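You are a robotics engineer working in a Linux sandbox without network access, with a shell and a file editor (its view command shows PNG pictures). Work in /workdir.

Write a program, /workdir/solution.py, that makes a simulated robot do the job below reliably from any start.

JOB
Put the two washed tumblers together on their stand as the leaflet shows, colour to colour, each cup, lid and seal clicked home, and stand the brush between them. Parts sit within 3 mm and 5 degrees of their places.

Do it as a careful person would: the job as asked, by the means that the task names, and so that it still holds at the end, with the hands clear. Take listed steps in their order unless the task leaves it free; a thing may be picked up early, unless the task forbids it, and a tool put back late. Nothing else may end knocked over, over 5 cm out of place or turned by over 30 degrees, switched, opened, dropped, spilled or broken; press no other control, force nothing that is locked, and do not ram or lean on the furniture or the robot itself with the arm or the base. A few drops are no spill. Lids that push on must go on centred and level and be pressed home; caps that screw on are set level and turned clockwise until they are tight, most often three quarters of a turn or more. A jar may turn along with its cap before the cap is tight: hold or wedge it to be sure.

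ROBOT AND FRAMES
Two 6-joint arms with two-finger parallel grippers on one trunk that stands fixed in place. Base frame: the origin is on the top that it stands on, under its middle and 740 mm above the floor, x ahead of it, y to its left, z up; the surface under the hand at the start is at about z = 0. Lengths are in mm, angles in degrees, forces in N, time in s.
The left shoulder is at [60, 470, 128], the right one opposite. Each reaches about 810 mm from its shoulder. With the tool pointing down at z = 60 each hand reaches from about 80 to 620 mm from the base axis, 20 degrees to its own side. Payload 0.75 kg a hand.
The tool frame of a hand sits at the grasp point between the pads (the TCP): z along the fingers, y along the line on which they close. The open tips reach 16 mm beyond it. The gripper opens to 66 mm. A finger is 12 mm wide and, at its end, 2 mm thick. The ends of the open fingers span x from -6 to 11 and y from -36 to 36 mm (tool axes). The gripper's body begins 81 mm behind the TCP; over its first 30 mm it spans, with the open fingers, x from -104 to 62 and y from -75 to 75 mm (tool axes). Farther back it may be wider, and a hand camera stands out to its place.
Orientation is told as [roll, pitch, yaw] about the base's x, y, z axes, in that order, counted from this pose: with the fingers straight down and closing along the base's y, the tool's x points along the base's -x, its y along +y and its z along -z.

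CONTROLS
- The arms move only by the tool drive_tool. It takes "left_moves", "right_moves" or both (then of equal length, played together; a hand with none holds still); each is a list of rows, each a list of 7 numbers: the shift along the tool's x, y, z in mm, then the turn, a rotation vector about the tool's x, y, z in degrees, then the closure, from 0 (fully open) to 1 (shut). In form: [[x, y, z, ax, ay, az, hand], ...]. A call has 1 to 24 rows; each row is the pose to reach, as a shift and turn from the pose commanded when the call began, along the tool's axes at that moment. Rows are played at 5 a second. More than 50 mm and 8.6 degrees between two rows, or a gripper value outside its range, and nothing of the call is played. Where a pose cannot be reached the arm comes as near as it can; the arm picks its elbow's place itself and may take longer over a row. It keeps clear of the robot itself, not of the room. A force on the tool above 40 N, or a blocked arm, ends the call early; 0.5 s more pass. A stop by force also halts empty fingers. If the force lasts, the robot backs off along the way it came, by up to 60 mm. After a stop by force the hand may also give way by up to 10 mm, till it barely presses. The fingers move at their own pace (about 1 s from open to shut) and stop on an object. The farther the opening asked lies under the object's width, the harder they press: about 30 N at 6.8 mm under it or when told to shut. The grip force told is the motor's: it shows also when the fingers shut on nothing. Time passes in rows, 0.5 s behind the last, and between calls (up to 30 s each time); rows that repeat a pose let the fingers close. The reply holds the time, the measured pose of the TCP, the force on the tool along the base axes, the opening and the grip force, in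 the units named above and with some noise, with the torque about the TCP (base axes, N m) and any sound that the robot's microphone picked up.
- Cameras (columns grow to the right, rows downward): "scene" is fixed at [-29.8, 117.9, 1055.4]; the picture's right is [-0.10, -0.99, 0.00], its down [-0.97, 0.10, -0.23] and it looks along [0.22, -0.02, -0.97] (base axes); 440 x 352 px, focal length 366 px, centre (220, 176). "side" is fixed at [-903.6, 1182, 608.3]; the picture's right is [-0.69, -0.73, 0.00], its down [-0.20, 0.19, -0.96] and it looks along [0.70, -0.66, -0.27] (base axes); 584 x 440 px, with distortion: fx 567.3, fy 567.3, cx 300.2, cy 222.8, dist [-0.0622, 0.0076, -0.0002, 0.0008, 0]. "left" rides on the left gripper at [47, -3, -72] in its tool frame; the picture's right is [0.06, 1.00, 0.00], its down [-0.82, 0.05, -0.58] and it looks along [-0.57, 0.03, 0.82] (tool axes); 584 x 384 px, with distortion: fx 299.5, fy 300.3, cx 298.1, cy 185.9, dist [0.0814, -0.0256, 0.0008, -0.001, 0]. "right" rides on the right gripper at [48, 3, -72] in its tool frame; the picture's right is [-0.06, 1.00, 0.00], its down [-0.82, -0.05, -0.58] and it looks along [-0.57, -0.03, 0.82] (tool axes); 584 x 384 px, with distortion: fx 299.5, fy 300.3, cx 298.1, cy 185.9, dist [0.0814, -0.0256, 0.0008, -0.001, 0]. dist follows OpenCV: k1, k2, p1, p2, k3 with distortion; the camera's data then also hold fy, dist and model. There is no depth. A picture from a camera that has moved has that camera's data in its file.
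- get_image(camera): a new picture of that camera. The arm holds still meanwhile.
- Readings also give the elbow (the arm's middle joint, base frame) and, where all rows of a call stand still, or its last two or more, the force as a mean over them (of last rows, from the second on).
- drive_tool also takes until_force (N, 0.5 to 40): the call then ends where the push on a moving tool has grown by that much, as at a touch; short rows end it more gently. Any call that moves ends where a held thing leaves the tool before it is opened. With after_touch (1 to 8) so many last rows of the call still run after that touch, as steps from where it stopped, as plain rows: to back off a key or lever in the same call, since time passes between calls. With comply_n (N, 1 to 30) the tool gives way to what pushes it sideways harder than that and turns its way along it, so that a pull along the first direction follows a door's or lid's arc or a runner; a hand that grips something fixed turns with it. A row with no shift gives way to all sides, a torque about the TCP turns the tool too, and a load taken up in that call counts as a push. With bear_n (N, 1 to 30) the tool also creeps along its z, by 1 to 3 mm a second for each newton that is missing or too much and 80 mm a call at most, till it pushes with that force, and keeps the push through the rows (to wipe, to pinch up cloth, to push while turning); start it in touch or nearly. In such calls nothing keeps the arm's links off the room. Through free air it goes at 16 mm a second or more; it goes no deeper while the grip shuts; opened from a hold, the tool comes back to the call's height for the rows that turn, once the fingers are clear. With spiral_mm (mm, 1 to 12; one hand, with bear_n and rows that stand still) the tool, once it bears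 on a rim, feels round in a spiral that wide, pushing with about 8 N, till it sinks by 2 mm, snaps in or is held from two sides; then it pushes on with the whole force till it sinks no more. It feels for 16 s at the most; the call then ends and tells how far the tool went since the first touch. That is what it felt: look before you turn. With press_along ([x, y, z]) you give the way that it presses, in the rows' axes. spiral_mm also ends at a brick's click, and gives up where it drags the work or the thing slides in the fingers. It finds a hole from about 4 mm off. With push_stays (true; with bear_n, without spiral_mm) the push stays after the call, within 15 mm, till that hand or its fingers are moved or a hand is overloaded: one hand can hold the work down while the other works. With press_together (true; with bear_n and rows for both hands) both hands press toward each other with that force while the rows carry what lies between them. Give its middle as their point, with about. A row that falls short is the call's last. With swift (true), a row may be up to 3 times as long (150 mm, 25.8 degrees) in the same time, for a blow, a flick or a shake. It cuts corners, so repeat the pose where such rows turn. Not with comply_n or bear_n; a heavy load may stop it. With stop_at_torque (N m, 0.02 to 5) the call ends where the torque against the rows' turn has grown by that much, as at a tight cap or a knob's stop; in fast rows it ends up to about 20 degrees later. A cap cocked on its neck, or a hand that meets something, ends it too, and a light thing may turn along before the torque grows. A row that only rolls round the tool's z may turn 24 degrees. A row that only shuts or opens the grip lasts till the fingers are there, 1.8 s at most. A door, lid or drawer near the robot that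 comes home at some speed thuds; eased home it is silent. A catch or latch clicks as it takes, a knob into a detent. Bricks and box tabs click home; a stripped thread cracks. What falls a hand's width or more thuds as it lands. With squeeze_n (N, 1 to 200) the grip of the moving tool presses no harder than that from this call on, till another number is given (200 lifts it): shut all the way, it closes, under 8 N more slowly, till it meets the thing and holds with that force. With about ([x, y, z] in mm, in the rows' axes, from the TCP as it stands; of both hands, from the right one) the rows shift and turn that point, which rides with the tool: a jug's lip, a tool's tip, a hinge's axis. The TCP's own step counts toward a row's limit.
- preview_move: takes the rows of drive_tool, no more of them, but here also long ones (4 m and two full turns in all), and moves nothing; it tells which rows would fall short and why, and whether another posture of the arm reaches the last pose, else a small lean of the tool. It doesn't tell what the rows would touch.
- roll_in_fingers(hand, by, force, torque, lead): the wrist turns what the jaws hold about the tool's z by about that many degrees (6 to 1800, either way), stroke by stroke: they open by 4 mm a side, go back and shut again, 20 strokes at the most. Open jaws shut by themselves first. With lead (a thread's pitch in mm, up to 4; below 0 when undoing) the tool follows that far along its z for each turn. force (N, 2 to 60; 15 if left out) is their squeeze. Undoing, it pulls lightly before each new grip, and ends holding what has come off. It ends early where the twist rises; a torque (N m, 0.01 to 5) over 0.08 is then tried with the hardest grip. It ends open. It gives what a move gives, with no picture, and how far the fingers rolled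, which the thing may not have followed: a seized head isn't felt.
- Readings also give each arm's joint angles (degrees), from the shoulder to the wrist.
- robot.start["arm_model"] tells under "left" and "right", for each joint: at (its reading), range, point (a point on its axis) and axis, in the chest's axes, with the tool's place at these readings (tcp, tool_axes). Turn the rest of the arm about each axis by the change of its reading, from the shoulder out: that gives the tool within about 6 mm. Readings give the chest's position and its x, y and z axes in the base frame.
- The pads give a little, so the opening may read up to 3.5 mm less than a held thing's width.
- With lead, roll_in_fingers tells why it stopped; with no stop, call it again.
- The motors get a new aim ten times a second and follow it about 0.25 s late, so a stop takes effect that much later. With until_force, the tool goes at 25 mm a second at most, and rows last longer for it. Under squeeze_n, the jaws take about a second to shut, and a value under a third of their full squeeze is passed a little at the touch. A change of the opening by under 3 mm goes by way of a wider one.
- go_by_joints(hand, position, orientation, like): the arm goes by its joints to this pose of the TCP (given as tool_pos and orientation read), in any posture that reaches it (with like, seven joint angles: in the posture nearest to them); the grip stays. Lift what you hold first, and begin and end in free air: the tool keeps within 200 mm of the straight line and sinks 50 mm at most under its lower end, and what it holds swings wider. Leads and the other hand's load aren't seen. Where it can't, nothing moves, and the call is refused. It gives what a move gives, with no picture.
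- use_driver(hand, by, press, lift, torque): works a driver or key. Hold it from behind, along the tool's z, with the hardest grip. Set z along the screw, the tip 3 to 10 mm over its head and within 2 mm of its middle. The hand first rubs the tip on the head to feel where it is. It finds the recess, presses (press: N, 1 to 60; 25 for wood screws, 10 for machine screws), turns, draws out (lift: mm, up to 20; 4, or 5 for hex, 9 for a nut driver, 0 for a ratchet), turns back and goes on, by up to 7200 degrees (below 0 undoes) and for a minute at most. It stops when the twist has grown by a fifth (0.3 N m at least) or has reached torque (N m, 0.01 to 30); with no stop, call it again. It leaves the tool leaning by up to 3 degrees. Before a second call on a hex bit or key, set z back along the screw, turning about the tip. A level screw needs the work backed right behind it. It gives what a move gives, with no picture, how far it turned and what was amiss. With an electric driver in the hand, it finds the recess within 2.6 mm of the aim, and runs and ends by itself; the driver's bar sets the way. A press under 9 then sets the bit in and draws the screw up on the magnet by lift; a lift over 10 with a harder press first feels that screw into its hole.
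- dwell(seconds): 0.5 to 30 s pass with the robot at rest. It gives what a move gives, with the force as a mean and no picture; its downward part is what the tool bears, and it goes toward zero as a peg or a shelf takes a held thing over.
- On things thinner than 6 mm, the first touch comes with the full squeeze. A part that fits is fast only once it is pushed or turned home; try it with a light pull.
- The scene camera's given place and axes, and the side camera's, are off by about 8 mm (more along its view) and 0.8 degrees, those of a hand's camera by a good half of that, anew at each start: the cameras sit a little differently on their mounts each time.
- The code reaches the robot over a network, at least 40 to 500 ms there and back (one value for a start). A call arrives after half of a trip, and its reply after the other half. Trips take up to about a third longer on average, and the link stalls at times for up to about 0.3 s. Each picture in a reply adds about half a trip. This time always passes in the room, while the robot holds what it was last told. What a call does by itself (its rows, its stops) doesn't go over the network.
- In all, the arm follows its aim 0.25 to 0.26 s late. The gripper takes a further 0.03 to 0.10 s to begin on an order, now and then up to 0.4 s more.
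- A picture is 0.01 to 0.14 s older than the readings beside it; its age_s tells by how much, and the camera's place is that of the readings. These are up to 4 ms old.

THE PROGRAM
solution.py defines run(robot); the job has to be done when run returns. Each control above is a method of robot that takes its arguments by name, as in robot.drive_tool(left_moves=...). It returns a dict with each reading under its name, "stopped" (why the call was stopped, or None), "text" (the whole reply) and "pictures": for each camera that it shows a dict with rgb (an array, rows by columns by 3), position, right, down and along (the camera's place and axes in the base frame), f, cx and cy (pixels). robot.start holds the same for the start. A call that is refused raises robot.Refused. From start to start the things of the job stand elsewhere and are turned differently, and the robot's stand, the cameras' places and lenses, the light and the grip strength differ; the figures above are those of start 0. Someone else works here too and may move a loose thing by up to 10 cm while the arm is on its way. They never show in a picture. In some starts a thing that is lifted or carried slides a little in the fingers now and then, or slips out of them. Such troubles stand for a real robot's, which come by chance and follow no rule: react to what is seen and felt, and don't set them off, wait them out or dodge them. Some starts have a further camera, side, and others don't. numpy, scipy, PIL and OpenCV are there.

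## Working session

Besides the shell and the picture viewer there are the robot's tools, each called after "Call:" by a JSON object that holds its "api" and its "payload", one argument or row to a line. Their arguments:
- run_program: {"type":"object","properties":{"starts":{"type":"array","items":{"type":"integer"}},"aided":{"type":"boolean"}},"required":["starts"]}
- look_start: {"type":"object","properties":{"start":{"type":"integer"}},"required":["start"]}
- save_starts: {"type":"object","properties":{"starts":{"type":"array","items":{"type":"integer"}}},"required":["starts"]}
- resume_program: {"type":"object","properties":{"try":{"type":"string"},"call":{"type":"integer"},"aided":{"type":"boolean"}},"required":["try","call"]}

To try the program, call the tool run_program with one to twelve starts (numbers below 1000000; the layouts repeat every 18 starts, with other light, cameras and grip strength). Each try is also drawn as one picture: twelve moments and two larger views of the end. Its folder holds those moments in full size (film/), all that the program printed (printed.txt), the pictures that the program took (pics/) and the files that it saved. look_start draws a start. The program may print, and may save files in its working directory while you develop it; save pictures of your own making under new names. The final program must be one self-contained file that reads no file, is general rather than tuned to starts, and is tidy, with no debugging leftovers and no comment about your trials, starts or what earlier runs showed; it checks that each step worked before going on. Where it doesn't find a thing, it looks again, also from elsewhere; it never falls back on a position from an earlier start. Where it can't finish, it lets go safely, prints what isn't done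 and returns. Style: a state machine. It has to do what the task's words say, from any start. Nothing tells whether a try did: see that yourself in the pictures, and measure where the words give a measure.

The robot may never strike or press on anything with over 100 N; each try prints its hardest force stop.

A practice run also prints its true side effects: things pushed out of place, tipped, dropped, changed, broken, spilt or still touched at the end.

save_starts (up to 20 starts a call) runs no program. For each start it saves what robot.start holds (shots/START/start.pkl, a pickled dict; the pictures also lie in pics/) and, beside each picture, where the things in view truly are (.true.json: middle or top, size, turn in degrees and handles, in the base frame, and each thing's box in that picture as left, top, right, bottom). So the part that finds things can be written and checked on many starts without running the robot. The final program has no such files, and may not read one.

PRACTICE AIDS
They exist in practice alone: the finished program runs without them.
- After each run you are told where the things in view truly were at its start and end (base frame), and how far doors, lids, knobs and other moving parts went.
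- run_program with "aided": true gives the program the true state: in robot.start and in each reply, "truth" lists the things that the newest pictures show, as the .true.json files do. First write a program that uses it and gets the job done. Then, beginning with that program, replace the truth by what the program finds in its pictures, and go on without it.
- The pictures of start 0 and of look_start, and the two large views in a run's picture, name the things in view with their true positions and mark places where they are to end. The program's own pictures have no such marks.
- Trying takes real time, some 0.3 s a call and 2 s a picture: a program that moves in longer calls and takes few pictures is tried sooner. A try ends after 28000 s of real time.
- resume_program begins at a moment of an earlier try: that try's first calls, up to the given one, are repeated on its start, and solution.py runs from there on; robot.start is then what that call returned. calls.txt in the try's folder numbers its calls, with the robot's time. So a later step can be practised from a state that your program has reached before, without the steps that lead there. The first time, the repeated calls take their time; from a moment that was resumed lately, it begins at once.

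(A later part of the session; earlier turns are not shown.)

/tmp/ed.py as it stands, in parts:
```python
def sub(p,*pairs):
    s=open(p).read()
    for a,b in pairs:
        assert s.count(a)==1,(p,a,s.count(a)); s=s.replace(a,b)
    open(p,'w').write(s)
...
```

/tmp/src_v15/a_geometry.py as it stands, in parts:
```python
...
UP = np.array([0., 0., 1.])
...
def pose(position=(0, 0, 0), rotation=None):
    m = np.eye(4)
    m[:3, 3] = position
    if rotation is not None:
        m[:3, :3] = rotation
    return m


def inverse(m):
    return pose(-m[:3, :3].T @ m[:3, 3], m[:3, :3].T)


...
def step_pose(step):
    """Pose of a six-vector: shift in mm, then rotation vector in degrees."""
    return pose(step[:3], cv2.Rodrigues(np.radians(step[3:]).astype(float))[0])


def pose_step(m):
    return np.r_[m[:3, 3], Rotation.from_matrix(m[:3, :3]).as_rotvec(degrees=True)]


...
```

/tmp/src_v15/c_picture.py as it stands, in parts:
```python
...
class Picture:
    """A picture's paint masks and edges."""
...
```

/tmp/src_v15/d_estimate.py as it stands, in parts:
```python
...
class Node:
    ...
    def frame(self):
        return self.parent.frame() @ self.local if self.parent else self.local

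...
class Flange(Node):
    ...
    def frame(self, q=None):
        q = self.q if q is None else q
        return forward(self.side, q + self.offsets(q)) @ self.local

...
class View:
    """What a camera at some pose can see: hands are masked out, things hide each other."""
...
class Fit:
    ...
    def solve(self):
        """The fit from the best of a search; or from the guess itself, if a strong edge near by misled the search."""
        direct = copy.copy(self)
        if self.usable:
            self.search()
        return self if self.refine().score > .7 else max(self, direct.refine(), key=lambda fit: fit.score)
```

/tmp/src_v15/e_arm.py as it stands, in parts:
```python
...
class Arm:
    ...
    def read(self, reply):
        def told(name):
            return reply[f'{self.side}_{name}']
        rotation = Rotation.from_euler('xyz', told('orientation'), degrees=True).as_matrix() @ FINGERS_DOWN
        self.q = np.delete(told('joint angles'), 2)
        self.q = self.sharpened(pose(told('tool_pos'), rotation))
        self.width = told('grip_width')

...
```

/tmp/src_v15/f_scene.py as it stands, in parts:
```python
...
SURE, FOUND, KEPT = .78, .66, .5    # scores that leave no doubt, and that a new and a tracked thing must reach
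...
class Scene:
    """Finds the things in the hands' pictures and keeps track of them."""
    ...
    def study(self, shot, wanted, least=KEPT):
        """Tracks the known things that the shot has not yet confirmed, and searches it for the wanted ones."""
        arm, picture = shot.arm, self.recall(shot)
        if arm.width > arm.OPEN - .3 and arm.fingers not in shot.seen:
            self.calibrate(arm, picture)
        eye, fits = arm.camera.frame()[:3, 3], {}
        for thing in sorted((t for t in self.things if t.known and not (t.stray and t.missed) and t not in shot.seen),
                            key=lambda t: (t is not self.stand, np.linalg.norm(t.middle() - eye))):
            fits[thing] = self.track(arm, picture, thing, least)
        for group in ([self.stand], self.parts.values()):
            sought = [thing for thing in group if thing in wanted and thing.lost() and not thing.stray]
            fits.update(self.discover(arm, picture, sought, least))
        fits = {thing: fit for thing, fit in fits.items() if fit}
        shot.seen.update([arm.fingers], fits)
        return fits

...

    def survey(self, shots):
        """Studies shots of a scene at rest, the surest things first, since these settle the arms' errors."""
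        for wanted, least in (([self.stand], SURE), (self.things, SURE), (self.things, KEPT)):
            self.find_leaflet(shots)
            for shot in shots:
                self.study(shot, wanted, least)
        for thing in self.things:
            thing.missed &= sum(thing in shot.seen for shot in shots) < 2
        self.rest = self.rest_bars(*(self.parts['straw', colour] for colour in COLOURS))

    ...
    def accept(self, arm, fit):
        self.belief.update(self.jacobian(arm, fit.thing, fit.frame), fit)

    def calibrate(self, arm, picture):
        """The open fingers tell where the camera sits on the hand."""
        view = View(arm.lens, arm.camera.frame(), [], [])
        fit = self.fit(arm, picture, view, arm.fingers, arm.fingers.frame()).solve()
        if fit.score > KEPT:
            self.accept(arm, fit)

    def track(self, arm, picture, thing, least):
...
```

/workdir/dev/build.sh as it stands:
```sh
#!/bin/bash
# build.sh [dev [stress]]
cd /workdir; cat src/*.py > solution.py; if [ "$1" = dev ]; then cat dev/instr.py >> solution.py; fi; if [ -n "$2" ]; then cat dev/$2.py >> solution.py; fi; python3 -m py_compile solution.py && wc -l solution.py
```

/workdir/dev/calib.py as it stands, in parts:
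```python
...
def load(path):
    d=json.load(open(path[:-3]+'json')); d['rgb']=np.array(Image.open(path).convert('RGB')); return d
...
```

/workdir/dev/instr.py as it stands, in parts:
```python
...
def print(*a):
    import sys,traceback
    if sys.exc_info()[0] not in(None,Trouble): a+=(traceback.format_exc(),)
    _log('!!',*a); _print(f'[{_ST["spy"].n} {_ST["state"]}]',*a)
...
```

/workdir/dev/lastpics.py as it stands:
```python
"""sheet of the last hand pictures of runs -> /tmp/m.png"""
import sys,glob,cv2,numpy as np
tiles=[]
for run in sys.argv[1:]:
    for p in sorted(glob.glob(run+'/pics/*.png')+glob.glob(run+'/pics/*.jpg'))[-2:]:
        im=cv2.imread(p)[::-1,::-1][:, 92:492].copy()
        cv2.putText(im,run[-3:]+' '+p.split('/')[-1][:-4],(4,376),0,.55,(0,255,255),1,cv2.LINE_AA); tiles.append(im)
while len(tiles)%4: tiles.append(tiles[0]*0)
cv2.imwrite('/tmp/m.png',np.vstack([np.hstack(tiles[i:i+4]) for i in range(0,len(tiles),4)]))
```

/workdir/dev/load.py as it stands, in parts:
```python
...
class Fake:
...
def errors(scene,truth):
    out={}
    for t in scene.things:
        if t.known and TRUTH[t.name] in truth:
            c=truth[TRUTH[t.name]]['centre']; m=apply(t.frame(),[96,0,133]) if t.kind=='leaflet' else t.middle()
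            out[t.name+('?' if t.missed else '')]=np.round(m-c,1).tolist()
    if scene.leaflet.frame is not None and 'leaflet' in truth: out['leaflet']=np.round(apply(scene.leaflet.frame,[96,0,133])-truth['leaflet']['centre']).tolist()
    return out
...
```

```bash
cd /workdir; cat > /tmp/e.py <<'EOF'
exec(open('/workdir/dev/ed.py').read())
sub('/workdir/src/f_scene.py',
('''        if arm.width > arm.OPEN - .3 and arm.fingers not in shot.seen:
            self.calibrate(arm, picture)
''','''        if arm.width > arm.OPEN - .3 and arm.fingers not in shot.seen:
            if (fit := self.finger_fit(arm, picture)).score > KEPT:
                self.accept(arm, fit)
'''),
('''    def survey(self, shots):
        """Studies shots of a scene at rest, the surest things first, since these settle the arms' errors."""
''','''    def find_mount(self, arm, shots):
        """A camera may sit far off its given place, most of all along its view, so several depths are tried."""
        def match(mount):
            arm.camera.local = mount
            return sum(self.finger_fit(arm, picture).score for picture in pictures)

        pictures = [Picture(shot.data) for shot in shots if shot.arm is arm]
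        arm.camera.local = max((arm.mount @ pose(UP * depth) for depth in (0, 8, -8, 16, -16, 24)), key=match)
        fit = max((self.finger_fit(arm, picture) for picture in pictures), key=lambda fit: fit.score)
        if fit.score > KEPT:
            arm.camera.local = arm.camera.local @ inverse(arm.camera.frame()) @ fit.frame @ step_pose(-fit.step) @ inverse(fit.relative)

    def survey(self, shots):
        """Studies shots of a scene at rest, the surest things first, since these settle the arms' errors."""
        for arm in self.arms.values():
            self.find_mount(arm, shots)
'''),
('''    def calibrate(self, arm, picture):
        """The open fingers tell where the camera sits on the hand."""
        view = View(arm.lens, arm.camera.frame(), [], [])
        fit = self.fit(arm, picture, view, arm.fingers, arm.fingers.frame()).solve()
        if fit.score > KEPT:
            self.accept(arm, fit)
''','''    def finger_fit(self, arm, picture):
        """The open fingers tell where the camera sits on the hand."""
        view = View(arm.lens, arm.camera.frame(), [], [])
        return self.fit(arm, picture, view, arm.fingers, arm.fingers.frame()).solve()
'''))
EOF
python3 /tmp/e.py; grep -n "calibrate" -r src dev/*.py | head; cat dev/instr.py | head -60
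```

```text
# ======== dev instrumentation ========
import pickle,time,io,os,zlib
np.set_printoptions(precision=2,suppress=True,linewidth=200)
TRUTH={'stand':'tumbler stand','leaflet':'leaflet','brush':'straw brush'}
for _c in COLOURS:
    for _k,_n in dict(boot='silicone boot',cup='tumbler',lid='tumbler lid',seal='straw seal',straw='straw').items(): TRUTH[f'{_c} {_k}']=f'{_c} {_n}'
_NS=globals()
class _P(pickle.Pickler):
    def persistent_id(s,o):
        if isinstance(o,type) and _NS.get(o.__name__) is o and o.__module__==_NS['__name__']: return ('cls',o.__name__)
        if isinstance(o,_Spy): return ('robot',)
class _Spy:
    def __init__(s,robot): s._r=robot; s.start=robot.start; s.Refused=robot.Refused; s.n=0; s.clock=0; s.truth={}; s.log=[]; s.note(robot.start)
    def note(s,r):
        s.clock=r.get('clock',s.clock)
        if 'truth' in r:
            t=r['truth']; s.truth={x['name']:x for x in (t['things'] if isinstance(t,dict) else t)}
    def __getattr__(s,k):
        f=getattr(s._r,k)
        def g(**kw):
            s.n+=1; r=f(**kw); s.note(r); s.log.append((s.n,k,kw,{a:b for a,b in r.items() if a!='pictures'}))
            if k!='get_image':
                side='left' if 'left_moves' in kw or kw.get('hand')=='left' else 'right'; job=s.job; ex=''
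                if job.part and TRUTH[job.part.name] in s.truth:
                    t=s.truth[TRUTH[job.part.name]]; ex=f"true {[int(v) for v in t['centre']]} t{t['tilt']}"
                    if job.arm and job.arm.held and job.arm.side==side and _ST['state'] in('aim','insert','release'):
                        ex+=f' rel {_rel(job,s)}'
                if _ST['state'] in LOUD or r['stopped'] or r.get('heard'):
                    _log(f'      #{s.n} t{s.clock:.0f} {side[0]} z{r[side+"_tool_pos"][2]:.1f} F{r[side+"_contact_force"]} w{r[side+"_grip_width"]} {ex} {r["stopped"] or ""} {str(r.get("heard","")).upper()}')
            elif r.get('heard'): _log('      HEARD in picture',r['heard'])
            return r
        return g
_ST={'n':0,'state':''}
_F=open('log.txt','w')
_print=print
def _log(*a): _print(*a,file=_F,flush=True)
def print(*a):
    import sys,traceback
    if sys.exc_info()[0] not in(None,Trouble): a+=(traceback.format_exc(),)
    _log('!!',*a); _print(f'[{_ST["spy"].n} {_ST["state"]}]',*a)
def _bottom(t,h):
    return np.array(t['centre'])
def _rel(job,spy):
    """true middle of the part relative to its true place"""
    p=job.part; sup=job.planner.support(p); a,b=spy.truth.get(TRUTH[p.name]),spy.truth.get(TRUTH[sup.name])
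    if not(a and b): return ''
    if sup.kind=='stand': at=np.array(b['centre'])*[1,1,0]+turn(2,b['yaw'])@(RING_AT[p.colour] if p.colour else TUBE_AT)
    else: at=np.array(b['centre'])+UP*(HANDLING[p.kind].seat-sup.shape.height/2)
    return np.round(np.array(a['centre'])-UP*p.shape.height/2-at).astype(int).tolist()
def _snap(job,name,extra=None):
    b=io.BytesIO(); _P(b).dump((job,extra)); open(name,'wb').write(zlib.compress(b.getvalue(),1))
def overlay(scene,arm,data,fits,scale=1,label=''):
    im=cv2.resize(data['rgb'][::-1,::-1,::-1],None,fx=scale,fy=scale,interpolation=cv2.INTER_CUBIC).copy(); view=scene.view(arm); W=arm.lens.size-1
    cs,_=cv2.findContours(view.mask[::-1,::-1].copy(),cv2.RETR_LIST,cv2.CHAIN_APPROX_SIMPLE); cv2.drawContours(im,[(c*scale).astype(np.int32) for c in cs],-1,(90,90,0),1)
    for t in scene.things:
        if not t.known: continue
        pts,_,_,sh=view.edges(t,t.frame())
        if not len(pts): continue
```

```bash
cd /workdir; cat > /tmp/e.py <<'EOF'
exec(open('/workdir/dev/ed.py').read())
s=open('/workdir/src/f_scene.py').read()
a=s.index('    def find_mount'); b=s.index('    def survey')
s=s[:a]+'''    def find_mount(self, arm, shots):
        """A camera may sit far off its given place along its view, so its fingers are sought from several depths."""
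        def match(mount):
            arm.camera.local = mount
            fits = [self.finger_fit(arm, picture) for picture in pictures]
            return sum(fit.score - np.linalg.norm(fit.step[:3]) / 300 for fit in fits)

        pictures = [Picture(shot.data) for shot in shots if shot.arm is arm]
        arm.camera.local = max((arm.mount @ pose(UP * depth) for depth in range(-18, 25, 6)), key=match)

'''+s[b:]
open('/workdir/src/f_scene.py','w').write(s)
EOF
python3 /tmp/e.py
cat > dev/calib2.py <<'EOF'
"""find_mount + the survey's finger fits on the first five pictures of each hand, for all recorded starts"""
exec(open('/workdir/dev/calib.py').read().split("if __name__")[0])
import types
ref={(r[0],r[1]):r for r in pickle.load(open('/tmp/calib.pkl','rb'))}
start=pickle.load(open('/workdir/shots/0/start.pkl','rb'))
class FakeLink:
    def __init__(s,start): s.robot=Fake(start); s.arms={}
seen={}
for r in sorted(glob.glob('/workdir/runs/0*_start*')):
    if os.path.exists(r+'/pics/000_left.png') and int(r.split('/')[-1][:3])>=21: seen[int(r.split('start')[1])]=r
part=int(sys.argv[1]); D=[]; T=[]
for n,r in sorted(seen.items())[part::2]:
    sc=Scene(FakeLink(start))
    for side,arm in sc.arms.items():
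        files=sorted(glob.glob(f'{r}/pics/*_{side}.png'))[:5]
        shots=[types.SimpleNamespace(arm=arm,data=load(f)) for f in files]
        t0=time.process_time(); sc.find_mount(arm,shots); T.append(time.process_time()-t0); depth=pose_step(inverse(arm.mount)@arm.camera.local)[2]; scores=[]
        for s in shots:
            fit=sc.finger_fit(arm,Picture(s.data)); scores.append(fit.score)
            if fit.score>KEPT: sc.accept(arm,fit)
        o=pose_step(inverse(arm.mount)@arm.camera.local); d=o[:3]-ref[n,side][5][:3]; D.append(d)
        if min(scores)<.8 or np.linalg.norm(d)>1.5 or abs(o[2])>12.5 or n in (122,311): print(n,side,round(depth),np.array(scores),o[:3],d,flush=True)
D=np.array(D); print(len(D),D.mean(0),D.std(0),np.abs(D).max(0),'time',np.mean(T))
EOF
export OMP_NUM_THREADS=1; (timeout 560 python3 dev/calib2.py 0 > /tmp/c0.txt 2>&1 &  timeout 560 python3 dev/calib2.py 1 > /tmp/c1.txt 2>&1; wait); cat /tmp/c0.txt /tmp/c1.txt
```

```text
44 left 0 [1.   0.73 0.98 0.98 0.99] [-4.91 -2.3  -3.74] [-0.08  0.09  0.49]
102 right 12 [0.94 0.72 1.   0.96 0.99] [-1.13 -0.56  1.99] [ 0.01  0.01 -0.21]
122 left -12 [0.94 1.   1.   1.   0.98] [  5.47   1.24 -11.11] [-0.18 -0.09  0.24]
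122 right 6 [0.99 0.98 1.   0.98 0.99] [0.56 2.97 3.14] [-0.08 -0.22  0.14]
208 left 12 [0.99 0.97 0.97 0.99 0.99] [ 3.11 -2.54 14.17] [-0.15  0.14  0.04]
226 right 18 [0.9  0.96 0.97 0.96 0.85] [ 2.45  3.08 16.21] [-0.02 -0.2  -0.06]
302 left 18 [0.99 0.97 1.   0.99 0.99] [ 4.28  1.48 18.6 ] [-0.17 -0.12 -0.07]
302 right 12 [0.99 1.   1.   0.98 1.  ] [-2.04  4.77 14.21] [ 0.01 -0.26  0.06]
192 [-0.03 -0.05  0.18] [0.12 0.14 0.21] [0.35 0.37 0.53] time 1.1099697803125002
95 right 12 [0.97 0.98 0.98 0.99 1.  ] [ 1.12 -1.23 12.61] [0.01 0.04 0.29]
103 right -6 [1.   0.73 0.91 1.   0.97] [ 7.25 -0.75 -5.69] [ 0.01 -0.    0.35]
129 right 18 [0.96 0.98 0.99 0.98 0.97] [ 3.49  5.7  14.6 ] [-0.1  -0.32  0.17]
213 left 12 [0.95 0.99 0.95 1.   1.  ] [-7.48  2.83 12.84] [ 0.22 -0.13 -0.06]
257 left 12 [0.98 0.83 0.95 0.97 0.99] [-0.63 -1.65 12.9 ] [-0.12  0.04  0.06]
311 left -12 [0.99 1.   1.   1.   0.99] [ -4.12   4.31 -10.63] [-0.06 -0.27  0.17]
311 right 0 [0.98 1.   1.   0.97 0.99] [-4.3   6.03 -2.27] [ 0.07 -0.27  0.25]
192 [-0.02 -0.04  0.17] [0.12 0.14 0.2 ] [0.41 0.36 0.51] time 1.1077322774531255
```

```bash
cd /workdir; dev/build.sh; cp solution.py /tmp/solution_v16_clean.py; rm -rf /tmp/src_v16; cp -r src /tmp/src_v16; diff /tmp/solution_v15_clean.py solution.py; python3 -m pyflakes solution.py 2>&1 | head; awk 'length>120' solution.py | head; head -30 dev/mock.py | cut -c1-160
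```

```text
2393 solution.py
1122c1122,1123
<             self.calibrate(arm, picture)
---
>             if (fit := self.finger_fit(arm, picture)).score > KEPT:
>                 self.accept(arm, fit)
1138a1140,1149
>     def find_mount(self, arm, shots):
>         """A camera may sit far off its given place along its view, so its fingers are sought from several depths."""
>         def match(mount):
>             arm.camera.local = mount
>             fits = [self.finger_fit(arm, picture) for picture in pictures]
>             return sum(fit.score - np.linalg.norm(fit.step[:3]) / 300 for fit in fits)
> 
>         pictures = [Picture(shot.data) for shot in shots if shot.arm is arm]
>         arm.camera.local = max((arm.mount @ pose(UP * depth) for depth in range(-18, 25, 6)), key=match)
> 
1140a1152,1153
>         for arm in self.arms.values():
>             self.find_mount(arm, shots)
1170c1183
<     def calibrate(self, arm, picture):
---
>     def finger_fit(self, arm, picture):
1173,1175c1186
<         fit = self.fit(arm, picture, view, arm.fingers, arm.fingers.frame()).solve()
<         if fit.score > KEPT:
<             self.accept(arm, fit)
---
>         return self.fit(arm, picture, view, arm.fingers, arm.fingers.frame()).solve()
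python3.13: No module named pyflakes
"""kinematic mock robot with perfect perception: tests planning on the 18 layouts"""
exec(open('/workdir/dev/load.py').read())
class Refused(Exception): pass
class Mock:
    Refused=Refused
    def __init__(s,start):
        s.start=start; s.cmd={h:forward(h,np.delete(start[h+'_joint angles'],2)) for h in SHOULDER}; s.w={h:66. for h in SHOULDER}; s.t=0; s.snd=''; s.calls=0; 
    def reply(s):
        o=dict(stopped=None,text='',clock=s.t,heard=s.snd); s.snd=''; s.calls+=1
        for h,T in s.cmd.items():
            j=getattr(s,'job',None)
            if j and j.arm and j.arm.side==h and j.arm.held and s.state in('insert','release'):
                z=(T@j.part.local)[2,3]-j.destination()[0][2,3]
                if z<0:
                    T=raised(T,-z)
                    if j.handling.press and j.plan.spot is None and s.state=='insert': o['heard']='snap, pop' if j.part.kind=='lid' else 'snap'
            if j and s.state=='tighten' and j.part not in j.home: o['heard']='snap'
            q=backward(h,T); assert q is not None,'unreachable'
            o.update({h+'_tool_pos':T[:3,3].tolist(),h+'_orientation':Rotation.from_matrix(T[:3,:3]@FINGERS_DOWN).as_euler('xyz',degrees=True).tolist(),h+'_join
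        return o
    def drive_tool(s,left_moves=None,right_moves=None,**k):
        for h,rows in(('left',left_moves),('right',right_moves)):
            if rows:
                P=[np.eye(4)]+[step_pose(np.array(r[:6])) for r in rows]
                for a,b in zip(P,P[1:]):
                    d=pose_step(inverse(a)@b); assert np.linalg.norm(d[:3])<=50 and np.linalg.norm(d[3:])<=8.6,d
                s.cmd[h]=s.cmd[h]@P[-1]; s.w[h]=66*(1-rows[-1][6]); s.t+=.2*len(rows)+.7
                if rows[-1][6]==1: s.w[h]=s.job.handling.widths[s.job.plan.tips]-1
        return s.reply()
    def go_by_joints(s,hand,position,orientation,like=None):
```

Call:
{"api": "run_program", "payload": {
  "starts": [302,312,313,314,315,316,317,318,319,320,321,322]
}}

```text
start 302: the program ran to its end; ended at 601 s after 421 calls; force stops 0; side effects: none; picture: runs/045_start302/film.png
truly, at the start (base frame, mm): tumbler stand middle [405.0, -29.0, 29.0], turned 119.0 degrees; teal silicone boot middle [187.0, -168.0, 15.0], turned -50.0 degrees; teal straw middle [265.0, -481.0, 18.0], turned -85.0 degrees; orange silicone boot middle [207.0, 191.0, 15.0], turned 91.0 degrees; orange straw middle [257.0, -393.0, 18.0], turned -85.0 degrees; straw brush middle [280.0, -435.0, 19.0], turned -85.0 degrees; teal tumbler middle [416.0, 143.0, 53.0], turned -95.0 degrees; teal tumbler lid middle [315.0, 157.0, 11.0], turned 165.0 degrees; teal straw seal middle [300.0, 251.0, 10.0], turned -88.0 degrees; orange tumbler middle [464.0, 266.0, 53.0], turned -112.0 degrees; orange tumbler lid middle [354.0, -189.0, 11.0], turned -93.0 degrees; orange straw seal middle [285.0, -204.0, 10.0], turned -64.0 degrees; leaflet middle [625.0, -86.0, 133.0], turned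 -88.0 degrees
truly, at the end (base frame, mm): tumbler stand middle [405.0, -29.0, 29.0], turned 119.0 degrees; teal silicone boot middle [438.0, -76.0, 27.0], turned -86.0 degrees; teal straw middle [438.0, -75.0, 106.0], turned -31.0 degrees; orange silicone boot middle [383.0, 23.0, 27.0], turned 88.0 degrees; orange straw middle [383.0, 24.0, 106.0], turned -45.0 degrees; straw brush middle [378.0, -45.0, 99.0], turned -90.0 degrees; teal tumbler middle [438.0, -76.0, 69.0], turned -116.0 degrees; teal tumbler lid middle [438.0, -76.0, 123.0], turned 146.0 degrees; teal straw seal middle [438.0, -76.0, 136.0], turned 164.0 degrees; orange tumbler middle [383.0, 23.0, 69.0], turned -155.0 degrees; orange tumbler lid middle [383.0, 23.0, 123.0], turned -73.0 degrees; orange straw seal middle [383.0, 23.0, 136.0], turned -61.0 degrees; straw rest middle [261.0, -437.0, 10.0], turned -85.0 degrees
All parts are in their places.

start 312: the program ran to its end; ended at 737 s after 457 calls; force stops 0; side effects: none; picture: runs/045_start312/film.png
truly, at the start (base frame, mm): tumbler stand middle [282.0, -56.0, 29.0], turned 83.0 degrees; teal silicone boot middle [151.0, -254.0, 15.0], turned 86.0 degrees; teal straw middle [312.0, -445.0, 18.0], turned -59.0 degrees; orange silicone boot middle [96.0, 127.0, 15.0], turned 59.0 degrees; orange straw middle [266.0, -370.0, 18.0], turned -59.0 degrees; straw brush middle [305.0, -397.0, 19.0], turned -59.0 degrees; teal tumbler middle [285.0, 183.0, 53.0], turned -122.0 degrees; teal tumbler lid middle [155.0, 256.0, 11.0], turned -86.0 degrees; teal straw seal middle [188.0, 384.0, 10.0], turned 137.0 degrees; orange tumbler middle [315.0, 285.0, 53.0], turned -71.0 degrees; orange tumbler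 lid middle [319.0, -259.0, 11.0], turned -73.0 degrees; orange straw seal middle [234.0, -237.0, 10.0], turned -96.0 degrees; straw rest middle [289.0, -408.0, 10.0], turned -59.0 degrees; leaflet middle [487.0, 8.0, 133.0], turned -92.0 degrees
truly, at the end (base frame, mm): tumbler stand middle [282.0, -56.0, 29.0], turned 83.0 degrees; teal silicone boot middle [281.0, -112.0, 27.0], turned 106.0 degrees; teal straw middle [281.0, -112.0, 106.0], turned -90.0 degrees; orange silicone boot middle [295.0, -1.0, 27.0], turned 42.0 degrees; orange straw middle [296.0, -1.0, 106.0], turned -45.0 degrees; straw brush middle [251.0, -54.0, 99.0], turned -94.0 degrees; teal tumbler middle [281.0, -112.0, 69.0], turned -147.0 degrees; teal tumbler lid middle [281.0, -112.0, 123.0], turned 3.0 degrees; teal straw seal middle [281.0, -112.0, 136.0], turned 78.0 degrees; orange tumbler middle [295.0, -1.0, 69.0], turned -93.0 degrees; orange tumbler lid middle [295.0, -1.0, 123.0], turned -83.0 degrees; orange straw seal middle [295.0, -1.0, 136.0], turned -56.0 degrees; straw rest middle [289.0, -408.0, 10.0], turned -59.0 degrees
grasp (teal seal): out of reach
grasp (teal seal): out of reach
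All parts are in their places.

start 313: the program ran to its end; ended at 778 s after 512 calls; force stops 0; side effects: none; picture: runs/045_start313/film.png
truly, at the start (base frame, mm): tumbler stand middle [298.0, -117.0, 29.0], turned -93.0 degrees; teal silicone boot middle [148.0, -237.0, 15.0], turned 152.0 degrees; teal straw middle [332.0, -520.0, 18.0], turned -97.0 degrees; orange silicone boot middle [446.0, 235.0, 15.0], turned 136.0 degrees; orange straw middle [343.0, -433.0, 18.0], turned -97.0 degrees; straw brush middle [357.0, -478.0, 19.0], turned -97.0 degrees; teal tumbler middle [283.0, 70.0, 53.0], turned -86.0 degrees; teal tumbler lid middle [180.0, 50.0, 11.0], turned -116.0 degrees; teal straw seal middle [290.0, 229.0, 10.0], turned 38.0 degrees; orange tumbler middle [485.0, 120.0, 53.0], turned -87.0 degrees; orange tumbler lid middle [373.0, -330.0, 11.0], turned -98.0 degrees; orange straw seal middle [402.0, -246.0, 10.0], turned -81.0 degrees; leaflet middle [540.0, -148.0, 133.0], turned -92.0 degrees
truly, at the end (base frame, mm): tumbler stand middle [298.0, -117.0, 29.0], turned -93.0 degrees; teal silicone boot middle [296.0, -60.0, 27.0], turned 136.0 degrees; teal straw middle [295.0, -59.0, 106.0], turned -96.0 degrees; orange silicone boot middle [290.0, -172.0, 27.0], turned 56.0 degrees; orange straw middle [290.0, -172.0, 106.0], turned 30.0 degrees; straw brush middle [330.0, -119.0, 99.0], turned 8.0 degrees; teal tumbler middle [296.0, -60.0, 69.0], turned -100.0 degrees; teal tumbler lid middle [296.0, -60.0, 123.0], turned -130.0 degrees; teal straw seal middle [296.0, -60.0, 136.0], turned 10.0 degrees; orange tumbler middle [290.0, -172.0, 69.0], turned -78.0 degrees; orange tumbler lid middle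 [290.0, -172.0, 123.0], turned -78.0 degrees; orange straw seal middle [290.0, -172.0, 136.0], turned 165.0 degrees; straw rest middle [337.0, -475.0, 10.0], turned -97.0 degrees; leaflet middle [540.0, -148.0, 133.0], turned -92.0 degrees
carry (teal cup): stopped in row 3 (right hand): the held thing left the tool; the commanded pose is now the measured one
aim (brush): it has swung in the fingers
All parts are in their places.

start 314: the program ran to its end; ended at 755 s after 443 calls; force stops 0; side effects: none; picture: runs/045_start314/film.png
truly, at the start (base frame, mm): tumbler stand middle [377.0, -157.0, 29.0], turned -172.0 degrees; teal silicone boot middle [150.0, -266.0, 15.0], turned 137.0 degrees; teal straw middle [272.0, -455.0, 18.0], turned -104.0 degrees; orange silicone boot middle [62.0, 127.0, 15.0], turned -26.0 degrees; orange straw middle [294.0, -370.0, 18.0], turned -104.0 degrees; straw brush middle [301.0, -416.0, 19.0], turned -104.0 degrees; teal tumbler middle [449.0, 34.0, 53.0], turned -104.0 degrees; teal tumbler lid middle [285.0, 169.0, 11.0], turned -49.0 degrees; teal straw seal middle [321.0, 284.0, 10.0], turned -110.0 degrees; orange tumbler middle [402.0, 137.0, 53.0], turned -31.0 degrees; orange tumbler lid middle [439.0, -284.0, 11.0], turned -103.0 degrees; orange straw seal middle [347.0, -266.0, 10.0], turned -56.0 degrees; leaflet middle [607.0, -104.0, 133.0], turned -87.0 degrees; straw rest middle [283.0, -413.0, 10.0], turned -104.0 degrees
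truly, at the end (base frame, mm): tumbler stand middle [377.0, -157.0, 29.0], turned -172.0 degrees; teal silicone boot middle [433.0, -143.0, 27.0], turned 127.0 degrees; teal straw middle [432.0, -144.0, 106.0], turned -105.0 degrees; orange silicone boot middle [322.0, -158.0, 27.0], turned -145.0 degrees; orange straw middle [322.0, -158.0, 106.0], turned -59.0 degrees; straw brush middle [383.0, -188.0, 99.0], turned -20.0 degrees; teal tumbler middle [433.0, -143.0, 69.0], turned -109.0 degrees; teal tumbler lid middle [433.0, -143.0, 123.0], turned -78.0 degrees; teal straw seal middle [433.0, -143.0, 136.0], turned 165.0 degrees; orange tumbler middle [322.0, -158.0, 69.0], turned -106.0 degrees; orange tumbler lid middle [322.0, -158.0, 123.0], turned -85.0 degrees; orange straw seal middle [322.0, -158.0, 136.0], turned -67.0 degrees; straw rest middle [283.0, -412.0, 10.0], turned -104.0 degrees
All parts are in their places.

start 315: the program ran to its end; ended at 736 s after 423 calls; force stops 0; side effects: none; picture: runs/045_start315/film.png
truly, at the start (base frame, mm): tumbler stand middle [363.0, -80.0, 29.0], turned -76.0 degrees; teal silicone boot middle [428.0, -518.0, 15.0], turned 137.0 degrees; teal straw middle [324.0, -442.0, 18.0], turned -81.0 degrees; orange silicone boot middle [177.0, -24.0, 15.0], turned -64.0 degrees; orange straw middle [311.0, -355.0, 18.0], turned -81.0 degrees; straw brush middle [336.0, -395.0, 19.0], turned -81.0 degrees; teal tumbler middle [445.0, 148.0, 53.0], turned -7.0 degrees; teal tumbler lid middle [253.0, 187.0, 11.0], turned 73.0 degrees; teal straw seal middle [360.0, 279.0, 10.0], turned -89.0 degrees; orange tumbler middle [458.0, 234.0, 53.0], turned -77.0 degrees; orange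 tumbler lid middle [455.0, -284.0, 11.0], turned -131.0 degrees; orange straw seal middle [361.0, -247.0, 10.0], turned -53.0 degrees; leaflet middle [611.0, -59.0, 133.0], turned -90.0 degrees; straw rest middle [318.0, -399.0, 10.0], turned -81.0 degrees
truly, at the end (base frame, mm): tumbler stand middle [364.0, -80.0, 29.0], turned -76.0 degrees; teal silicone boot middle [345.0, -27.0, 27.0], turned 166.0 degrees; teal straw middle [344.0, -27.0, 106.0], turned -89.0 degrees; orange silicone boot middle [371.0, -135.0, 27.0], turned -86.0 degrees; orange straw middle [372.0, -134.0, 106.0], turned -74.0 degrees; straw brush middle [395.0, -72.0, 99.0], turned -95.0 degrees; teal tumbler middle [345.0, -27.0, 69.0], turned 0.0 degrees; teal tumbler lid middle [345.0, -27.0, 123.0], turned 63.0 degrees; teal straw seal middle [345.0, -27.0, 136.0], turned -119.0 degrees; orange tumbler middle [371.0, -135.0, 69.0], turned -160.0 degrees; orange tumbler lid middle [371.0, -135.0, 123.0], turned -55.0 degrees; orange straw seal middle [371.0, -135.0, 136.0], turned -42.0 degrees; straw rest middle [317.0, -398.0, 10.0], turned -81.0 degrees
All parts are in their places.

start 316: the program ran to its end; ended at 651 s after 432 calls; force stops 0; side effects: none; picture: runs/045_start316/film.png
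truly, at the start (base frame, mm): tumbler stand middle [309.0, -110.0, 29.0], turned 36.0 degrees; teal silicone boot middle [148.0, -319.0, 15.0], turned 32.0 degrees; teal straw middle [345.0, -491.0, 18.0], turned -97.0 degrees; orange silicone boot middle [117.0, -147.0, 15.0], turned -133.0 degrees; orange straw middle [356.0, -403.0, 18.0], turned -97.0 degrees; straw brush middle [369.0, -448.0, 19.0], turned -97.0 degrees; teal tumbler middle [352.0, 47.0, 53.0], turned -110.0 degrees; teal tumbler lid middle [144.0, 159.0, 11.0], turned 152.0 degrees; teal straw seal middle [248.0, 232.0, 10.0], turned 147.0 degrees; orange tumbler middle [418.0, 186.0, 53.0], turned 167.0 degrees; orange tumbler lid middle [384.0, -272.0, 11.0], turned -71.0 degrees; orange straw seal middle [251.0, -321.0, 10.0], turned -145.0 degrees; leaflet middle [565.0, -122.0, 133.0], turned -92.0 degrees; straw rest middle [350.0, -447.0, 10.0], turned -97.0 degrees
truly, at the end (base frame, mm): tumbler stand middle [309.0, -110.0, 29.0], turned 36.0 degrees; teal silicone boot middle [267.0, -147.0, 27.0], turned 26.0 degrees; teal straw middle [268.0, -147.0, 106.0], turned -17.0 degrees; orange silicone boot middle [358.0, -82.0, 27.0], turned -172.0 degrees; orange straw middle [358.0, -82.0, 106.0], turned 29.0 degrees; straw brush middle [291.0, -85.0, 99.0], turned -106.0 degrees; teal tumbler middle [267.0, -147.0, 69.0], turned -110.0 degrees; teal tumbler lid middle [267.0, -147.0, 123.0], turned 122.0 degrees; teal straw seal middle [267.0, -147.0, 136.0], turned -157.0 degrees; orange tumbler middle [358.0, -82.0, 69.0], turned 149.0 degrees; orange tumbler lid middle [358.0, -82.0, 123.0], turned -50.0 degrees; orange straw seal middle [358.0, -82.0, 136.0], turned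 -127.0 degrees; straw rest middle [350.0, -447.0, 10.0], turned -97.0 degrees
All parts are in their places.

start 317: the program ran to its end; ended at 727 s after 405 calls; force stops 0; side effects: none; picture: runs/045_start317/film.png
truly, at the start (base frame, mm): tumbler stand middle [390.0, -56.0, 29.0], turned 69.0 degrees; teal silicone boot middle [219.0, -62.0, 15.0], turned -12.0 degrees; teal straw middle [271.0, -447.0, 18.0], turned -92.0 degrees; orange silicone boot middle [236.0, -155.0, 15.0], turned 100.0 degrees; orange straw middle [274.0, -359.0, 18.0], turned -92.0 degrees; straw brush middle [292.0, -402.0, 19.0], turned -92.0 degrees; teal tumbler middle [351.0, 133.0, 53.0], turned -88.0 degrees; teal tumbler lid middle [203.0, 129.0, 11.0], turned -86.0 degrees; teal straw seal middle [256.0, 231.0, 10.0], turned -128.0 degrees; orange tumbler middle [465.0, 226.0, 53.0], turned 156.0 degrees; orange tumbler lid middle [427.0, -231.0, 11.0], turned -111.0 degrees; orange straw seal middle [323.0, -271.0, 10.0], turned -84.0 degrees; leaflet middle [595.0, -59.0, 133.0], turned -91.0 degrees; straw rest middle [273.0, -403.0, 10.0], turned -92.0 degrees
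truly, at the end (base frame, mm): tumbler stand middle [390.0, -56.0, 29.0], turned 69.0 degrees; teal silicone boot middle [376.0, -110.0, 27.0], turned -18.0 degrees; teal straw middle [377.0, -110.0, 106.0], turned -90.0 degrees; orange silicone boot middle [416.0, -5.0, 27.0], turned 81.0 degrees; orange straw middle [416.0, -5.0, 106.0], turned -60.0 degrees; straw brush middle [361.0, -45.0, 99.0], turned -109.0 degrees; teal tumbler middle [376.0, -110.0, 69.0], turned -100.0 degrees; teal tumbler lid middle [376.0, -110.0, 123.0], turned -124.0 degrees; teal straw seal middle [376.0, -110.0, 136.0], turned 133.0 degrees; orange tumbler middle [416.0, -5.0, 69.0], turned 129.0 degrees; orange tumbler lid middle [416.0, -5.0, 123.0], turned -105.0 degrees; orange straw seal middle [416.0, -5.0, 136.0], turned -73.0 degrees; straw rest middle [272.0, -403.0, 10.0], turned -92.0 degrees
approach (teal boot): it is not where it was
All parts are in their places.

start 318: the program ran to its end; ended at 783 s after 475 calls; force stops 0; side effects: none; picture: runs/045_start318/film.png
truly, at the start (base frame, mm): tumbler stand middle [297.0, -75.0, 29.0], turned 3.0 degrees; teal silicone boot middle [190.0, -247.0, 15.0], turned 58.0 degrees; teal straw middle [322.0, -542.0, 18.0], turned -64.0 degrees; orange silicone boot middle [223.0, 310.0, 15.0], turned 26.0 degrees; orange straw middle [283.0, -463.0, 18.0], turned -64.0 degrees; straw brush middle [319.0, -493.0, 19.0], turned -64.0 degrees; teal tumbler middle [348.0, 43.0, 53.0], turned -107.0 degrees; teal tumbler lid middle [217.0, 96.0, 11.0], turned 50.0 degrees; teal straw seal middle [335.0, 125.0, 10.0], turned 166.0 degrees; orange tumbler middle [445.0, 136.0, 53.0], turned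 -68.0 degrees; orange tumbler lid middle [413.0, -241.0, 11.0], turned -64.0 degrees; orange straw seal middle [325.0, -337.0, 10.0], turned -36.0 degrees; leaflet middle [571.0, -154.0, 133.0], turned -91.0 degrees
truly, at the end (base frame, mm): tumbler stand middle [297.0, -75.0, 29.0], turned 3.0 degrees; teal silicone boot middle [242.0, -84.0, 27.0], turned 56.0 degrees; teal straw middle [242.0, -83.0, 106.0], turned -75.0 degrees; orange silicone boot middle [353.0, -78.0, 27.0], turned 20.0 degrees; orange straw middle [353.0, -79.0, 106.0], turned 27.0 degrees; straw brush middle [295.0, -43.0, 99.0], turned -137.0 degrees; teal tumbler middle [242.0, -84.0, 69.0], turned -109.0 degrees; teal tumbler lid middle [242.0, -84.0, 123.0], turned 32.0 degrees; teal straw seal middle [242.0, -84.0, 136.0], turned -169.0 degrees; orange tumbler middle [353.0, -78.0, 69.0], turned -90.0 degrees; orange tumbler lid middle [353.0, -78.0, 123.0], turned -64.0 degrees; orange straw seal middle [353.0, -78.0, 136.0], turned -19.0 degrees; straw rest middle [304.0, -500.0, 10.0], turned -66.0 degrees; leaflet middle [571.0, -154.0, 133.0], turned -91.0 degrees
aim (orange straw): it has swung in the fingers
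All parts are in their places.

start 319: the program ran to its end; ended at 683 s after 407 calls; force stops 0; side effects: none; picture: runs/045_start319/film.png
truly, at the start (base frame, mm): tumbler stand middle [314.0, -93.0, 29.0], turned -97.0 degrees; teal silicone boot middle [173.0, -143.0, 15.0], turned 54.0 degrees; teal straw middle [243.0, -436.0, 18.0], turned -108.0 degrees; orange silicone boot middle [141.0, 169.0, 15.0], turned 51.0 degrees; orange straw middle [270.0, -353.0, 18.0], turned -108.0 degrees; straw brush middle [274.0, -400.0, 19.0], turned -108.0 degrees; teal tumbler middle [341.0, 118.0, 53.0], turned -107.0 degrees; teal tumbler lid middle [241.0, 148.0, 11.0], turned -133.0 degrees; teal straw seal middle [446.0, 318.0, 10.0], turned -54.0 degrees; orange tumbler middle [344.0, 226.0, 53.0], turned -45.0 degrees; orange tumbler lid middle [376.0, -247.0, 11.0], turned -88.0 degrees; orange straw seal middle [212.0, -252.0, 10.0], turned -65.0 degrees; leaflet middle [560.0, -52.0, 133.0], turned -93.0 degrees; straw rest middle [256.0, -394.0, 10.0], turned -108.0 degrees
truly, at the end (base frame, mm): tumbler stand middle [314.0, -93.0, 29.0], turned -97.0 degrees; teal silicone boot middle [315.0, -35.0, 27.0], turned 60.0 degrees; teal straw middle [315.0, -34.0, 106.0], turned -90.0 degrees; orange silicone boot middle [301.0, -147.0, 27.0], turned -53.0 degrees; orange straw middle [302.0, -148.0, 106.0], turned -60.0 degrees; straw brush middle [345.0, -96.0, 99.0], turned 10.0 degrees; teal tumbler middle [315.0, -35.0, 69.0], turned -120.0 degrees; teal tumbler lid middle [315.0, -35.0, 123.0], turned -135.0 degrees; teal straw seal middle [315.0, -35.0, 136.0], turned -91.0 degrees; orange tumbler middle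 [301.0, -147.0, 69.0], turned -122.0 degrees; orange tumbler lid middle [301.0, -147.0, 123.0], turned -131.0 degrees; orange straw seal middle [301.0, -147.0, 136.0], turned -32.0 degrees; straw rest middle [256.0, -394.0, 10.0], turned -108.0 degrees
grasp (orange boot): the right hand does not come to rest at its goal
All parts are in their places.

start 320: the program ran to its end; ended at 564 s after 394 calls; force stops 0; side effects: none; picture: runs/045_start320/film.png
truly, at the start (base frame, mm): tumbler stand middle [405.0, -29.0, 29.0], turned 119.0 degrees; teal silicone boot middle [187.0, -168.0, 15.0], turned -50.0 degrees; teal straw middle [265.0, -481.0, 18.0], turned -85.0 degrees; orange silicone boot middle [207.0, 191.0, 15.0], turned 91.0 degrees; orange straw middle [257.0, -393.0, 18.0], turned -85.0 degrees; straw brush middle [280.0, -435.0, 19.0], turned -85.0 degrees; teal tumbler middle [415.0, 143.0, 53.0], turned -95.0 degrees; teal tumbler lid middle [315.0, 157.0, 11.0], turned 165.0 degrees; teal straw seal middle [300.0, 251.0, 10.0], turned -88.0 degrees; orange tumbler middle [464.0, 266.0, 53.0], turned -112.0 degrees; orange tumbler lid middle [355.0, -189.0, 11.0], turned -93.0 degrees; orange straw seal middle [285.0, -204.0, 10.0], turned -64.0 degrees; leaflet middle [625.0, -85.0, 133.0], turned -88.0 degrees
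truly, at the end (base frame, mm): tumbler stand middle [405.0, -29.0, 29.0], turned 119.0 degrees; teal silicone boot middle [438.0, -74.0, 27.0], turned 0.0 degrees; teal straw middle [439.0, -74.0, 106.0], turned -31.0 degrees; orange silicone boot middle [383.0, 23.0, 27.0], turned 84.0 degrees; orange straw middle [382.0, 24.0, 106.0], turned -45.0 degrees; straw brush middle [379.0, -44.0, 99.0], turned -95.0 degrees; teal tumbler middle [438.0, -74.0, 69.0], turned -112.0 degrees; teal tumbler lid middle [438.0, -74.0, 123.0], turned 162.0 degrees; teal straw seal middle [438.0, -74.0, 136.0], turned 172.0 degrees; orange tumbler middle [383.0, 23.0, 69.0], turned -146.0 degrees; orange tumbler lid middle [383.0, 23.0, 123.0], turned -82.0 degrees; orange straw seal middle [383.0, 23.0, 136.0], turned -54.0 degrees; straw rest middle [261.0, -437.0, 10.0], turned -85.0 degrees
All parts are in their places.

start 321: the program ran to its end; ended at 669 s after 417 calls; force stops 0; side effects: none; picture: runs/045_start321/film.png
truly, at the start (base frame, mm): tumbler stand middle [341.0, -138.0, 29.0], turned 60.0 degrees; teal silicone boot middle [169.0, -291.0, 15.0], turned 122.0 degrees; teal straw middle [455.0, -513.0, 18.0], turned -58.0 degrees; orange silicone boot middle [248.0, 23.0, 15.0], turned -173.0 degrees; orange straw middle [408.0, -438.0, 18.0], turned -58.0 degrees; straw brush middle [447.0, -465.0, 19.0], turned -58.0 degrees; teal tumbler middle [408.0, 98.0, 53.0], turned -95.0 degrees; teal tumbler lid middle [254.0, 164.0, 11.0], turned 67.0 degrees; teal straw seal middle [479.0, 291.0, 10.0], turned 37.0 degrees; orange tumbler middle [416.0, 190.0, 53.0], turned -58.0 degrees; orange tumbler lid middle [436.0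, -334.0, 11.0], turned -95.0 degrees; orange straw seal middle [242.0, -333.0, 10.0], turned -63.0 degrees; leaflet middle [611.0, -153.0, 133.0], turned -85.0 degrees; straw rest middle [431.0, -475.0, 10.0], turned -58.0 degrees
truly, at the end (base frame, mm): tumbler stand middle [341.0, -138.0, 29.0], turned 60.0 degrees; teal silicone boot middle [319.0, -189.0, 27.0], turned 122.0 degrees; teal straw middle [319.0, -189.0, 106.0], turned 1.0 degrees; orange silicone boot middle [374.0, -92.0, 27.0], turned 165.0 degrees; orange straw middle [374.0, -91.0, 106.0], turned -89.0 degrees; straw brush middle [315.0, -122.0, 99.0], turned -121.0 degrees; teal tumbler middle [319.0, -189.0, 69.0], turned -103.0 degrees; teal tumbler lid middle [319.0, -189.0, 123.0], turned 40.0 degrees; teal straw seal middle [319.0, -189.0, 136.0], turned -34.0 degrees; orange tumbler middle [374.0, -92.0, 69.0], turned -82.0 degrees; orange tumbler lid middle [374.0, -92.0, 123.0], turned -91.0 degrees; orange straw seal middle [374.0, -92.0, 136.0], turned -41.0 degrees; straw rest middle [429.0, -475.0, 10.0], turned -58.0 degrees
All parts are in their places.

start 322: the program ran to its end; ended at 672 s after 435 calls; force stops 0; side effects: none; picture: runs/045_start322/film.png
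truly, at the start (base frame, mm): tumbler stand middle [277.0, -12.0, 29.0], turned 141.0 degrees; teal silicone boot middle [458.0, 40.0, 15.0], turned 38.0 degrees; teal straw middle [225.0, -357.0, 18.0], turned -114.0 degrees; orange silicone boot middle [234.0, 155.0, 15.0], turned 160.0 degrees; orange straw middle [260.0, -276.0, 18.0], turned -114.0 degrees; straw brush middle [260.0, -324.0, 19.0], turned -114.0 degrees; teal tumbler middle [332.0, 192.0, 53.0], turned -33.0 degrees; teal tumbler lid middle [306.0, 357.0, 11.0], turned -97.0 degrees; teal straw seal middle [355.0, 441.0, 10.0], turned -112.0 degrees; orange tumbler middle [406.0, 289.0, 53.0], turned -93.0 degrees; orange tumbler lid middle [454.0, -145.0, 11.0], turned 31.0 degrees; orange straw seal middle [265.0, -159.0, 10.0], turned -94.0 degrees; leaflet middle [622.0, 111.0, 133.0], turned -88.0 degrees; straw rest middle [242.0, -317.0, 10.0], turned -114.0 degrees
truly, at the end (base frame, mm): tumbler stand middle [277.0, -12.0, 29.0], turned 141.0 degrees; teal silicone boot middle [325.0, -43.0, 27.0], turned 38.0 degrees; teal straw middle [325.0, -43.0, 106.0], turned -89.0 degrees; orange silicone boot middle [237.0, 27.0, 27.0], turned -154.0 degrees; orange straw middle [237.0, 27.0, 106.0], turned -29.0 degrees; straw brush middle [258.0, -35.0, 99.0], turned -73.0 degrees; teal tumbler middle [325.0, -43.0, 69.0], turned -46.0 degrees; teal tumbler lid middle [325.0, -43.0, 123.0], turned -127.0 degrees; teal straw seal middle [325.0, -43.0, 136.0], turned -165.0 degrees; orange tumbler middle [237.0, 27.0, 69.0], turned -131.0 degrees; orange tumbler lid middle [237.0, 27.0, 123.0], turned 48.0 degrees; orange straw seal middle [237.0, 27.0, 136.0], turned -47.0 degrees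; straw rest middle [242.0, -317.0, 10.0], turned -114.0 degrees
carry (orange cup): stopped in row 9 (left hand): the held thing left the tool; the commanded pose is now the measured one
All parts are in their places.
```

```bash
cd /workdir; cmp solution.py /tmp/solution_v16_clean.py && echo "solution.py = v16 clean"; cat dev/measure.py; python3 dev/measure.py <<'EOF'
302 405 -29 119 | 438 -76 | 438 -75 | 383 23 | 383 24 | 378 -45
312 282 -56 83 | 281 -112 | 281 -112 | 295 -1 | 296 -1 | 251 -54
313 298 -117 -93 | 296 -60 | 295 -59 | 290 -172 | 290 -172 | 330 -119
314 377 -157 -172 | 433 -143 | 432 -144 | 322 -158 | 322 -158 | 383 -188
315 364 -80 -76 | 345 -27 | 344 -27 | 371 -135 | 372 -134 | 395 -72
316 309 -110 36 | 267 -147 | 268 -147 | 358 -82 | 358 -82 | 291 -85
317 390 -56 69 | 376 -110 | 377 -110 | 416 -5 | 416 -5 | 361 -45
318 297 -75 3 | 242 -84 | 242 -83 | 353 -78 | 353 -79 | 295 -43
319 314 -93 -97 | 315 -35 | 315 -34 | 301 -147 | 302 -148 | 345 -96
320 405 -29 119 | 438 -74 | 439 -74 | 383 23 | 382 24 | 379 -44
321 341 -138 60 | 319 -189 | 319 -189 | 374 -92 | 374 -91 | 315 -122
322 277 -12 141 | 325 -43 | 325 -43 | 237 27 | 237 27 | 258 -35
EOF
python3 dev/lastpics.py runs/045_start*
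```

```text
solution.py = v16 clean
"""offsets from the places, from lines 'start sx sy yaw | tcup | tstraw | ocup | ostraw | brush' on stdin"""
import sys,numpy as np
for line in sys.stdin:
    if not line.strip(): continue
    v=[float(x) for x in line.replace('|',' ').split()]
    a=np.radians(v[3]); R=np.array([[np.cos(a),-np.sin(a)],[np.sin(a),np.cos(a)]])
    P=np.array(v[4:]).reshape(5,2); at=np.array([(-56,-5.9)]*2+[(56,-5.9)]*2+[(0,31.4)])
    e=(P-v[1:3])@R-at
    print(int(v[0]),'  '.join(f'{n} {np.hypot(*x):.1f}' for n,x in zip(('teal','t-straw','orange','o-straw','brush'),e)),' max %.1f'%np.hypot(*e.T).max())
302 teal 1.1  t-straw 0.7  orange 0.2  o-straw 1.2  brush 0.9  max 1.2
312 teal 0.3  t-straw 0.3  orange 0.3  o-straw 1.3  brush 1.8  max 1.8
313 teal 1.2  t-straw 1.8  orange 1.0  o-straw 1.0  brush 0.7  max 1.8
314 teal 1.4  t-straw 0.7  orange 1.6  o-straw 1.6  brush 1.6  max 1.6
315 teal 0.3  t-straw 0.7  orange 1.1  o-straw 1.8  brush 0.7  max 1.8
316 teal 0.7  t-straw 1.1  orange 0.3  o-straw 0.3  brush 0.6  max 1.1
317 teal 0.7  t-straw 1.6  orange 0.9  o-straw 0.9  brush 0.4  max 1.6
318 teal 0.6  t-straw 1.0  orange 0.2  o-straw 1.1  brush 0.7  max 1.1
319 teal 1.7  t-straw 2.7  orange 0.9  o-straw 0.7  brush 0.8  max 2.7
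320 teal 1.3  t-straw 2.0  orange 0.2  o-straw 1.5  brush 1.5  max 2.0
321 teal 1.0  t-straw 1.0  orange 0.5  o-straw 1.5  brush 1.2  max 1.5
322 teal 0.8  t-straw 0.8  orange 0.8  o-straw 0.8  brush 1.6  max 1.6
```

View /tmp/m.png

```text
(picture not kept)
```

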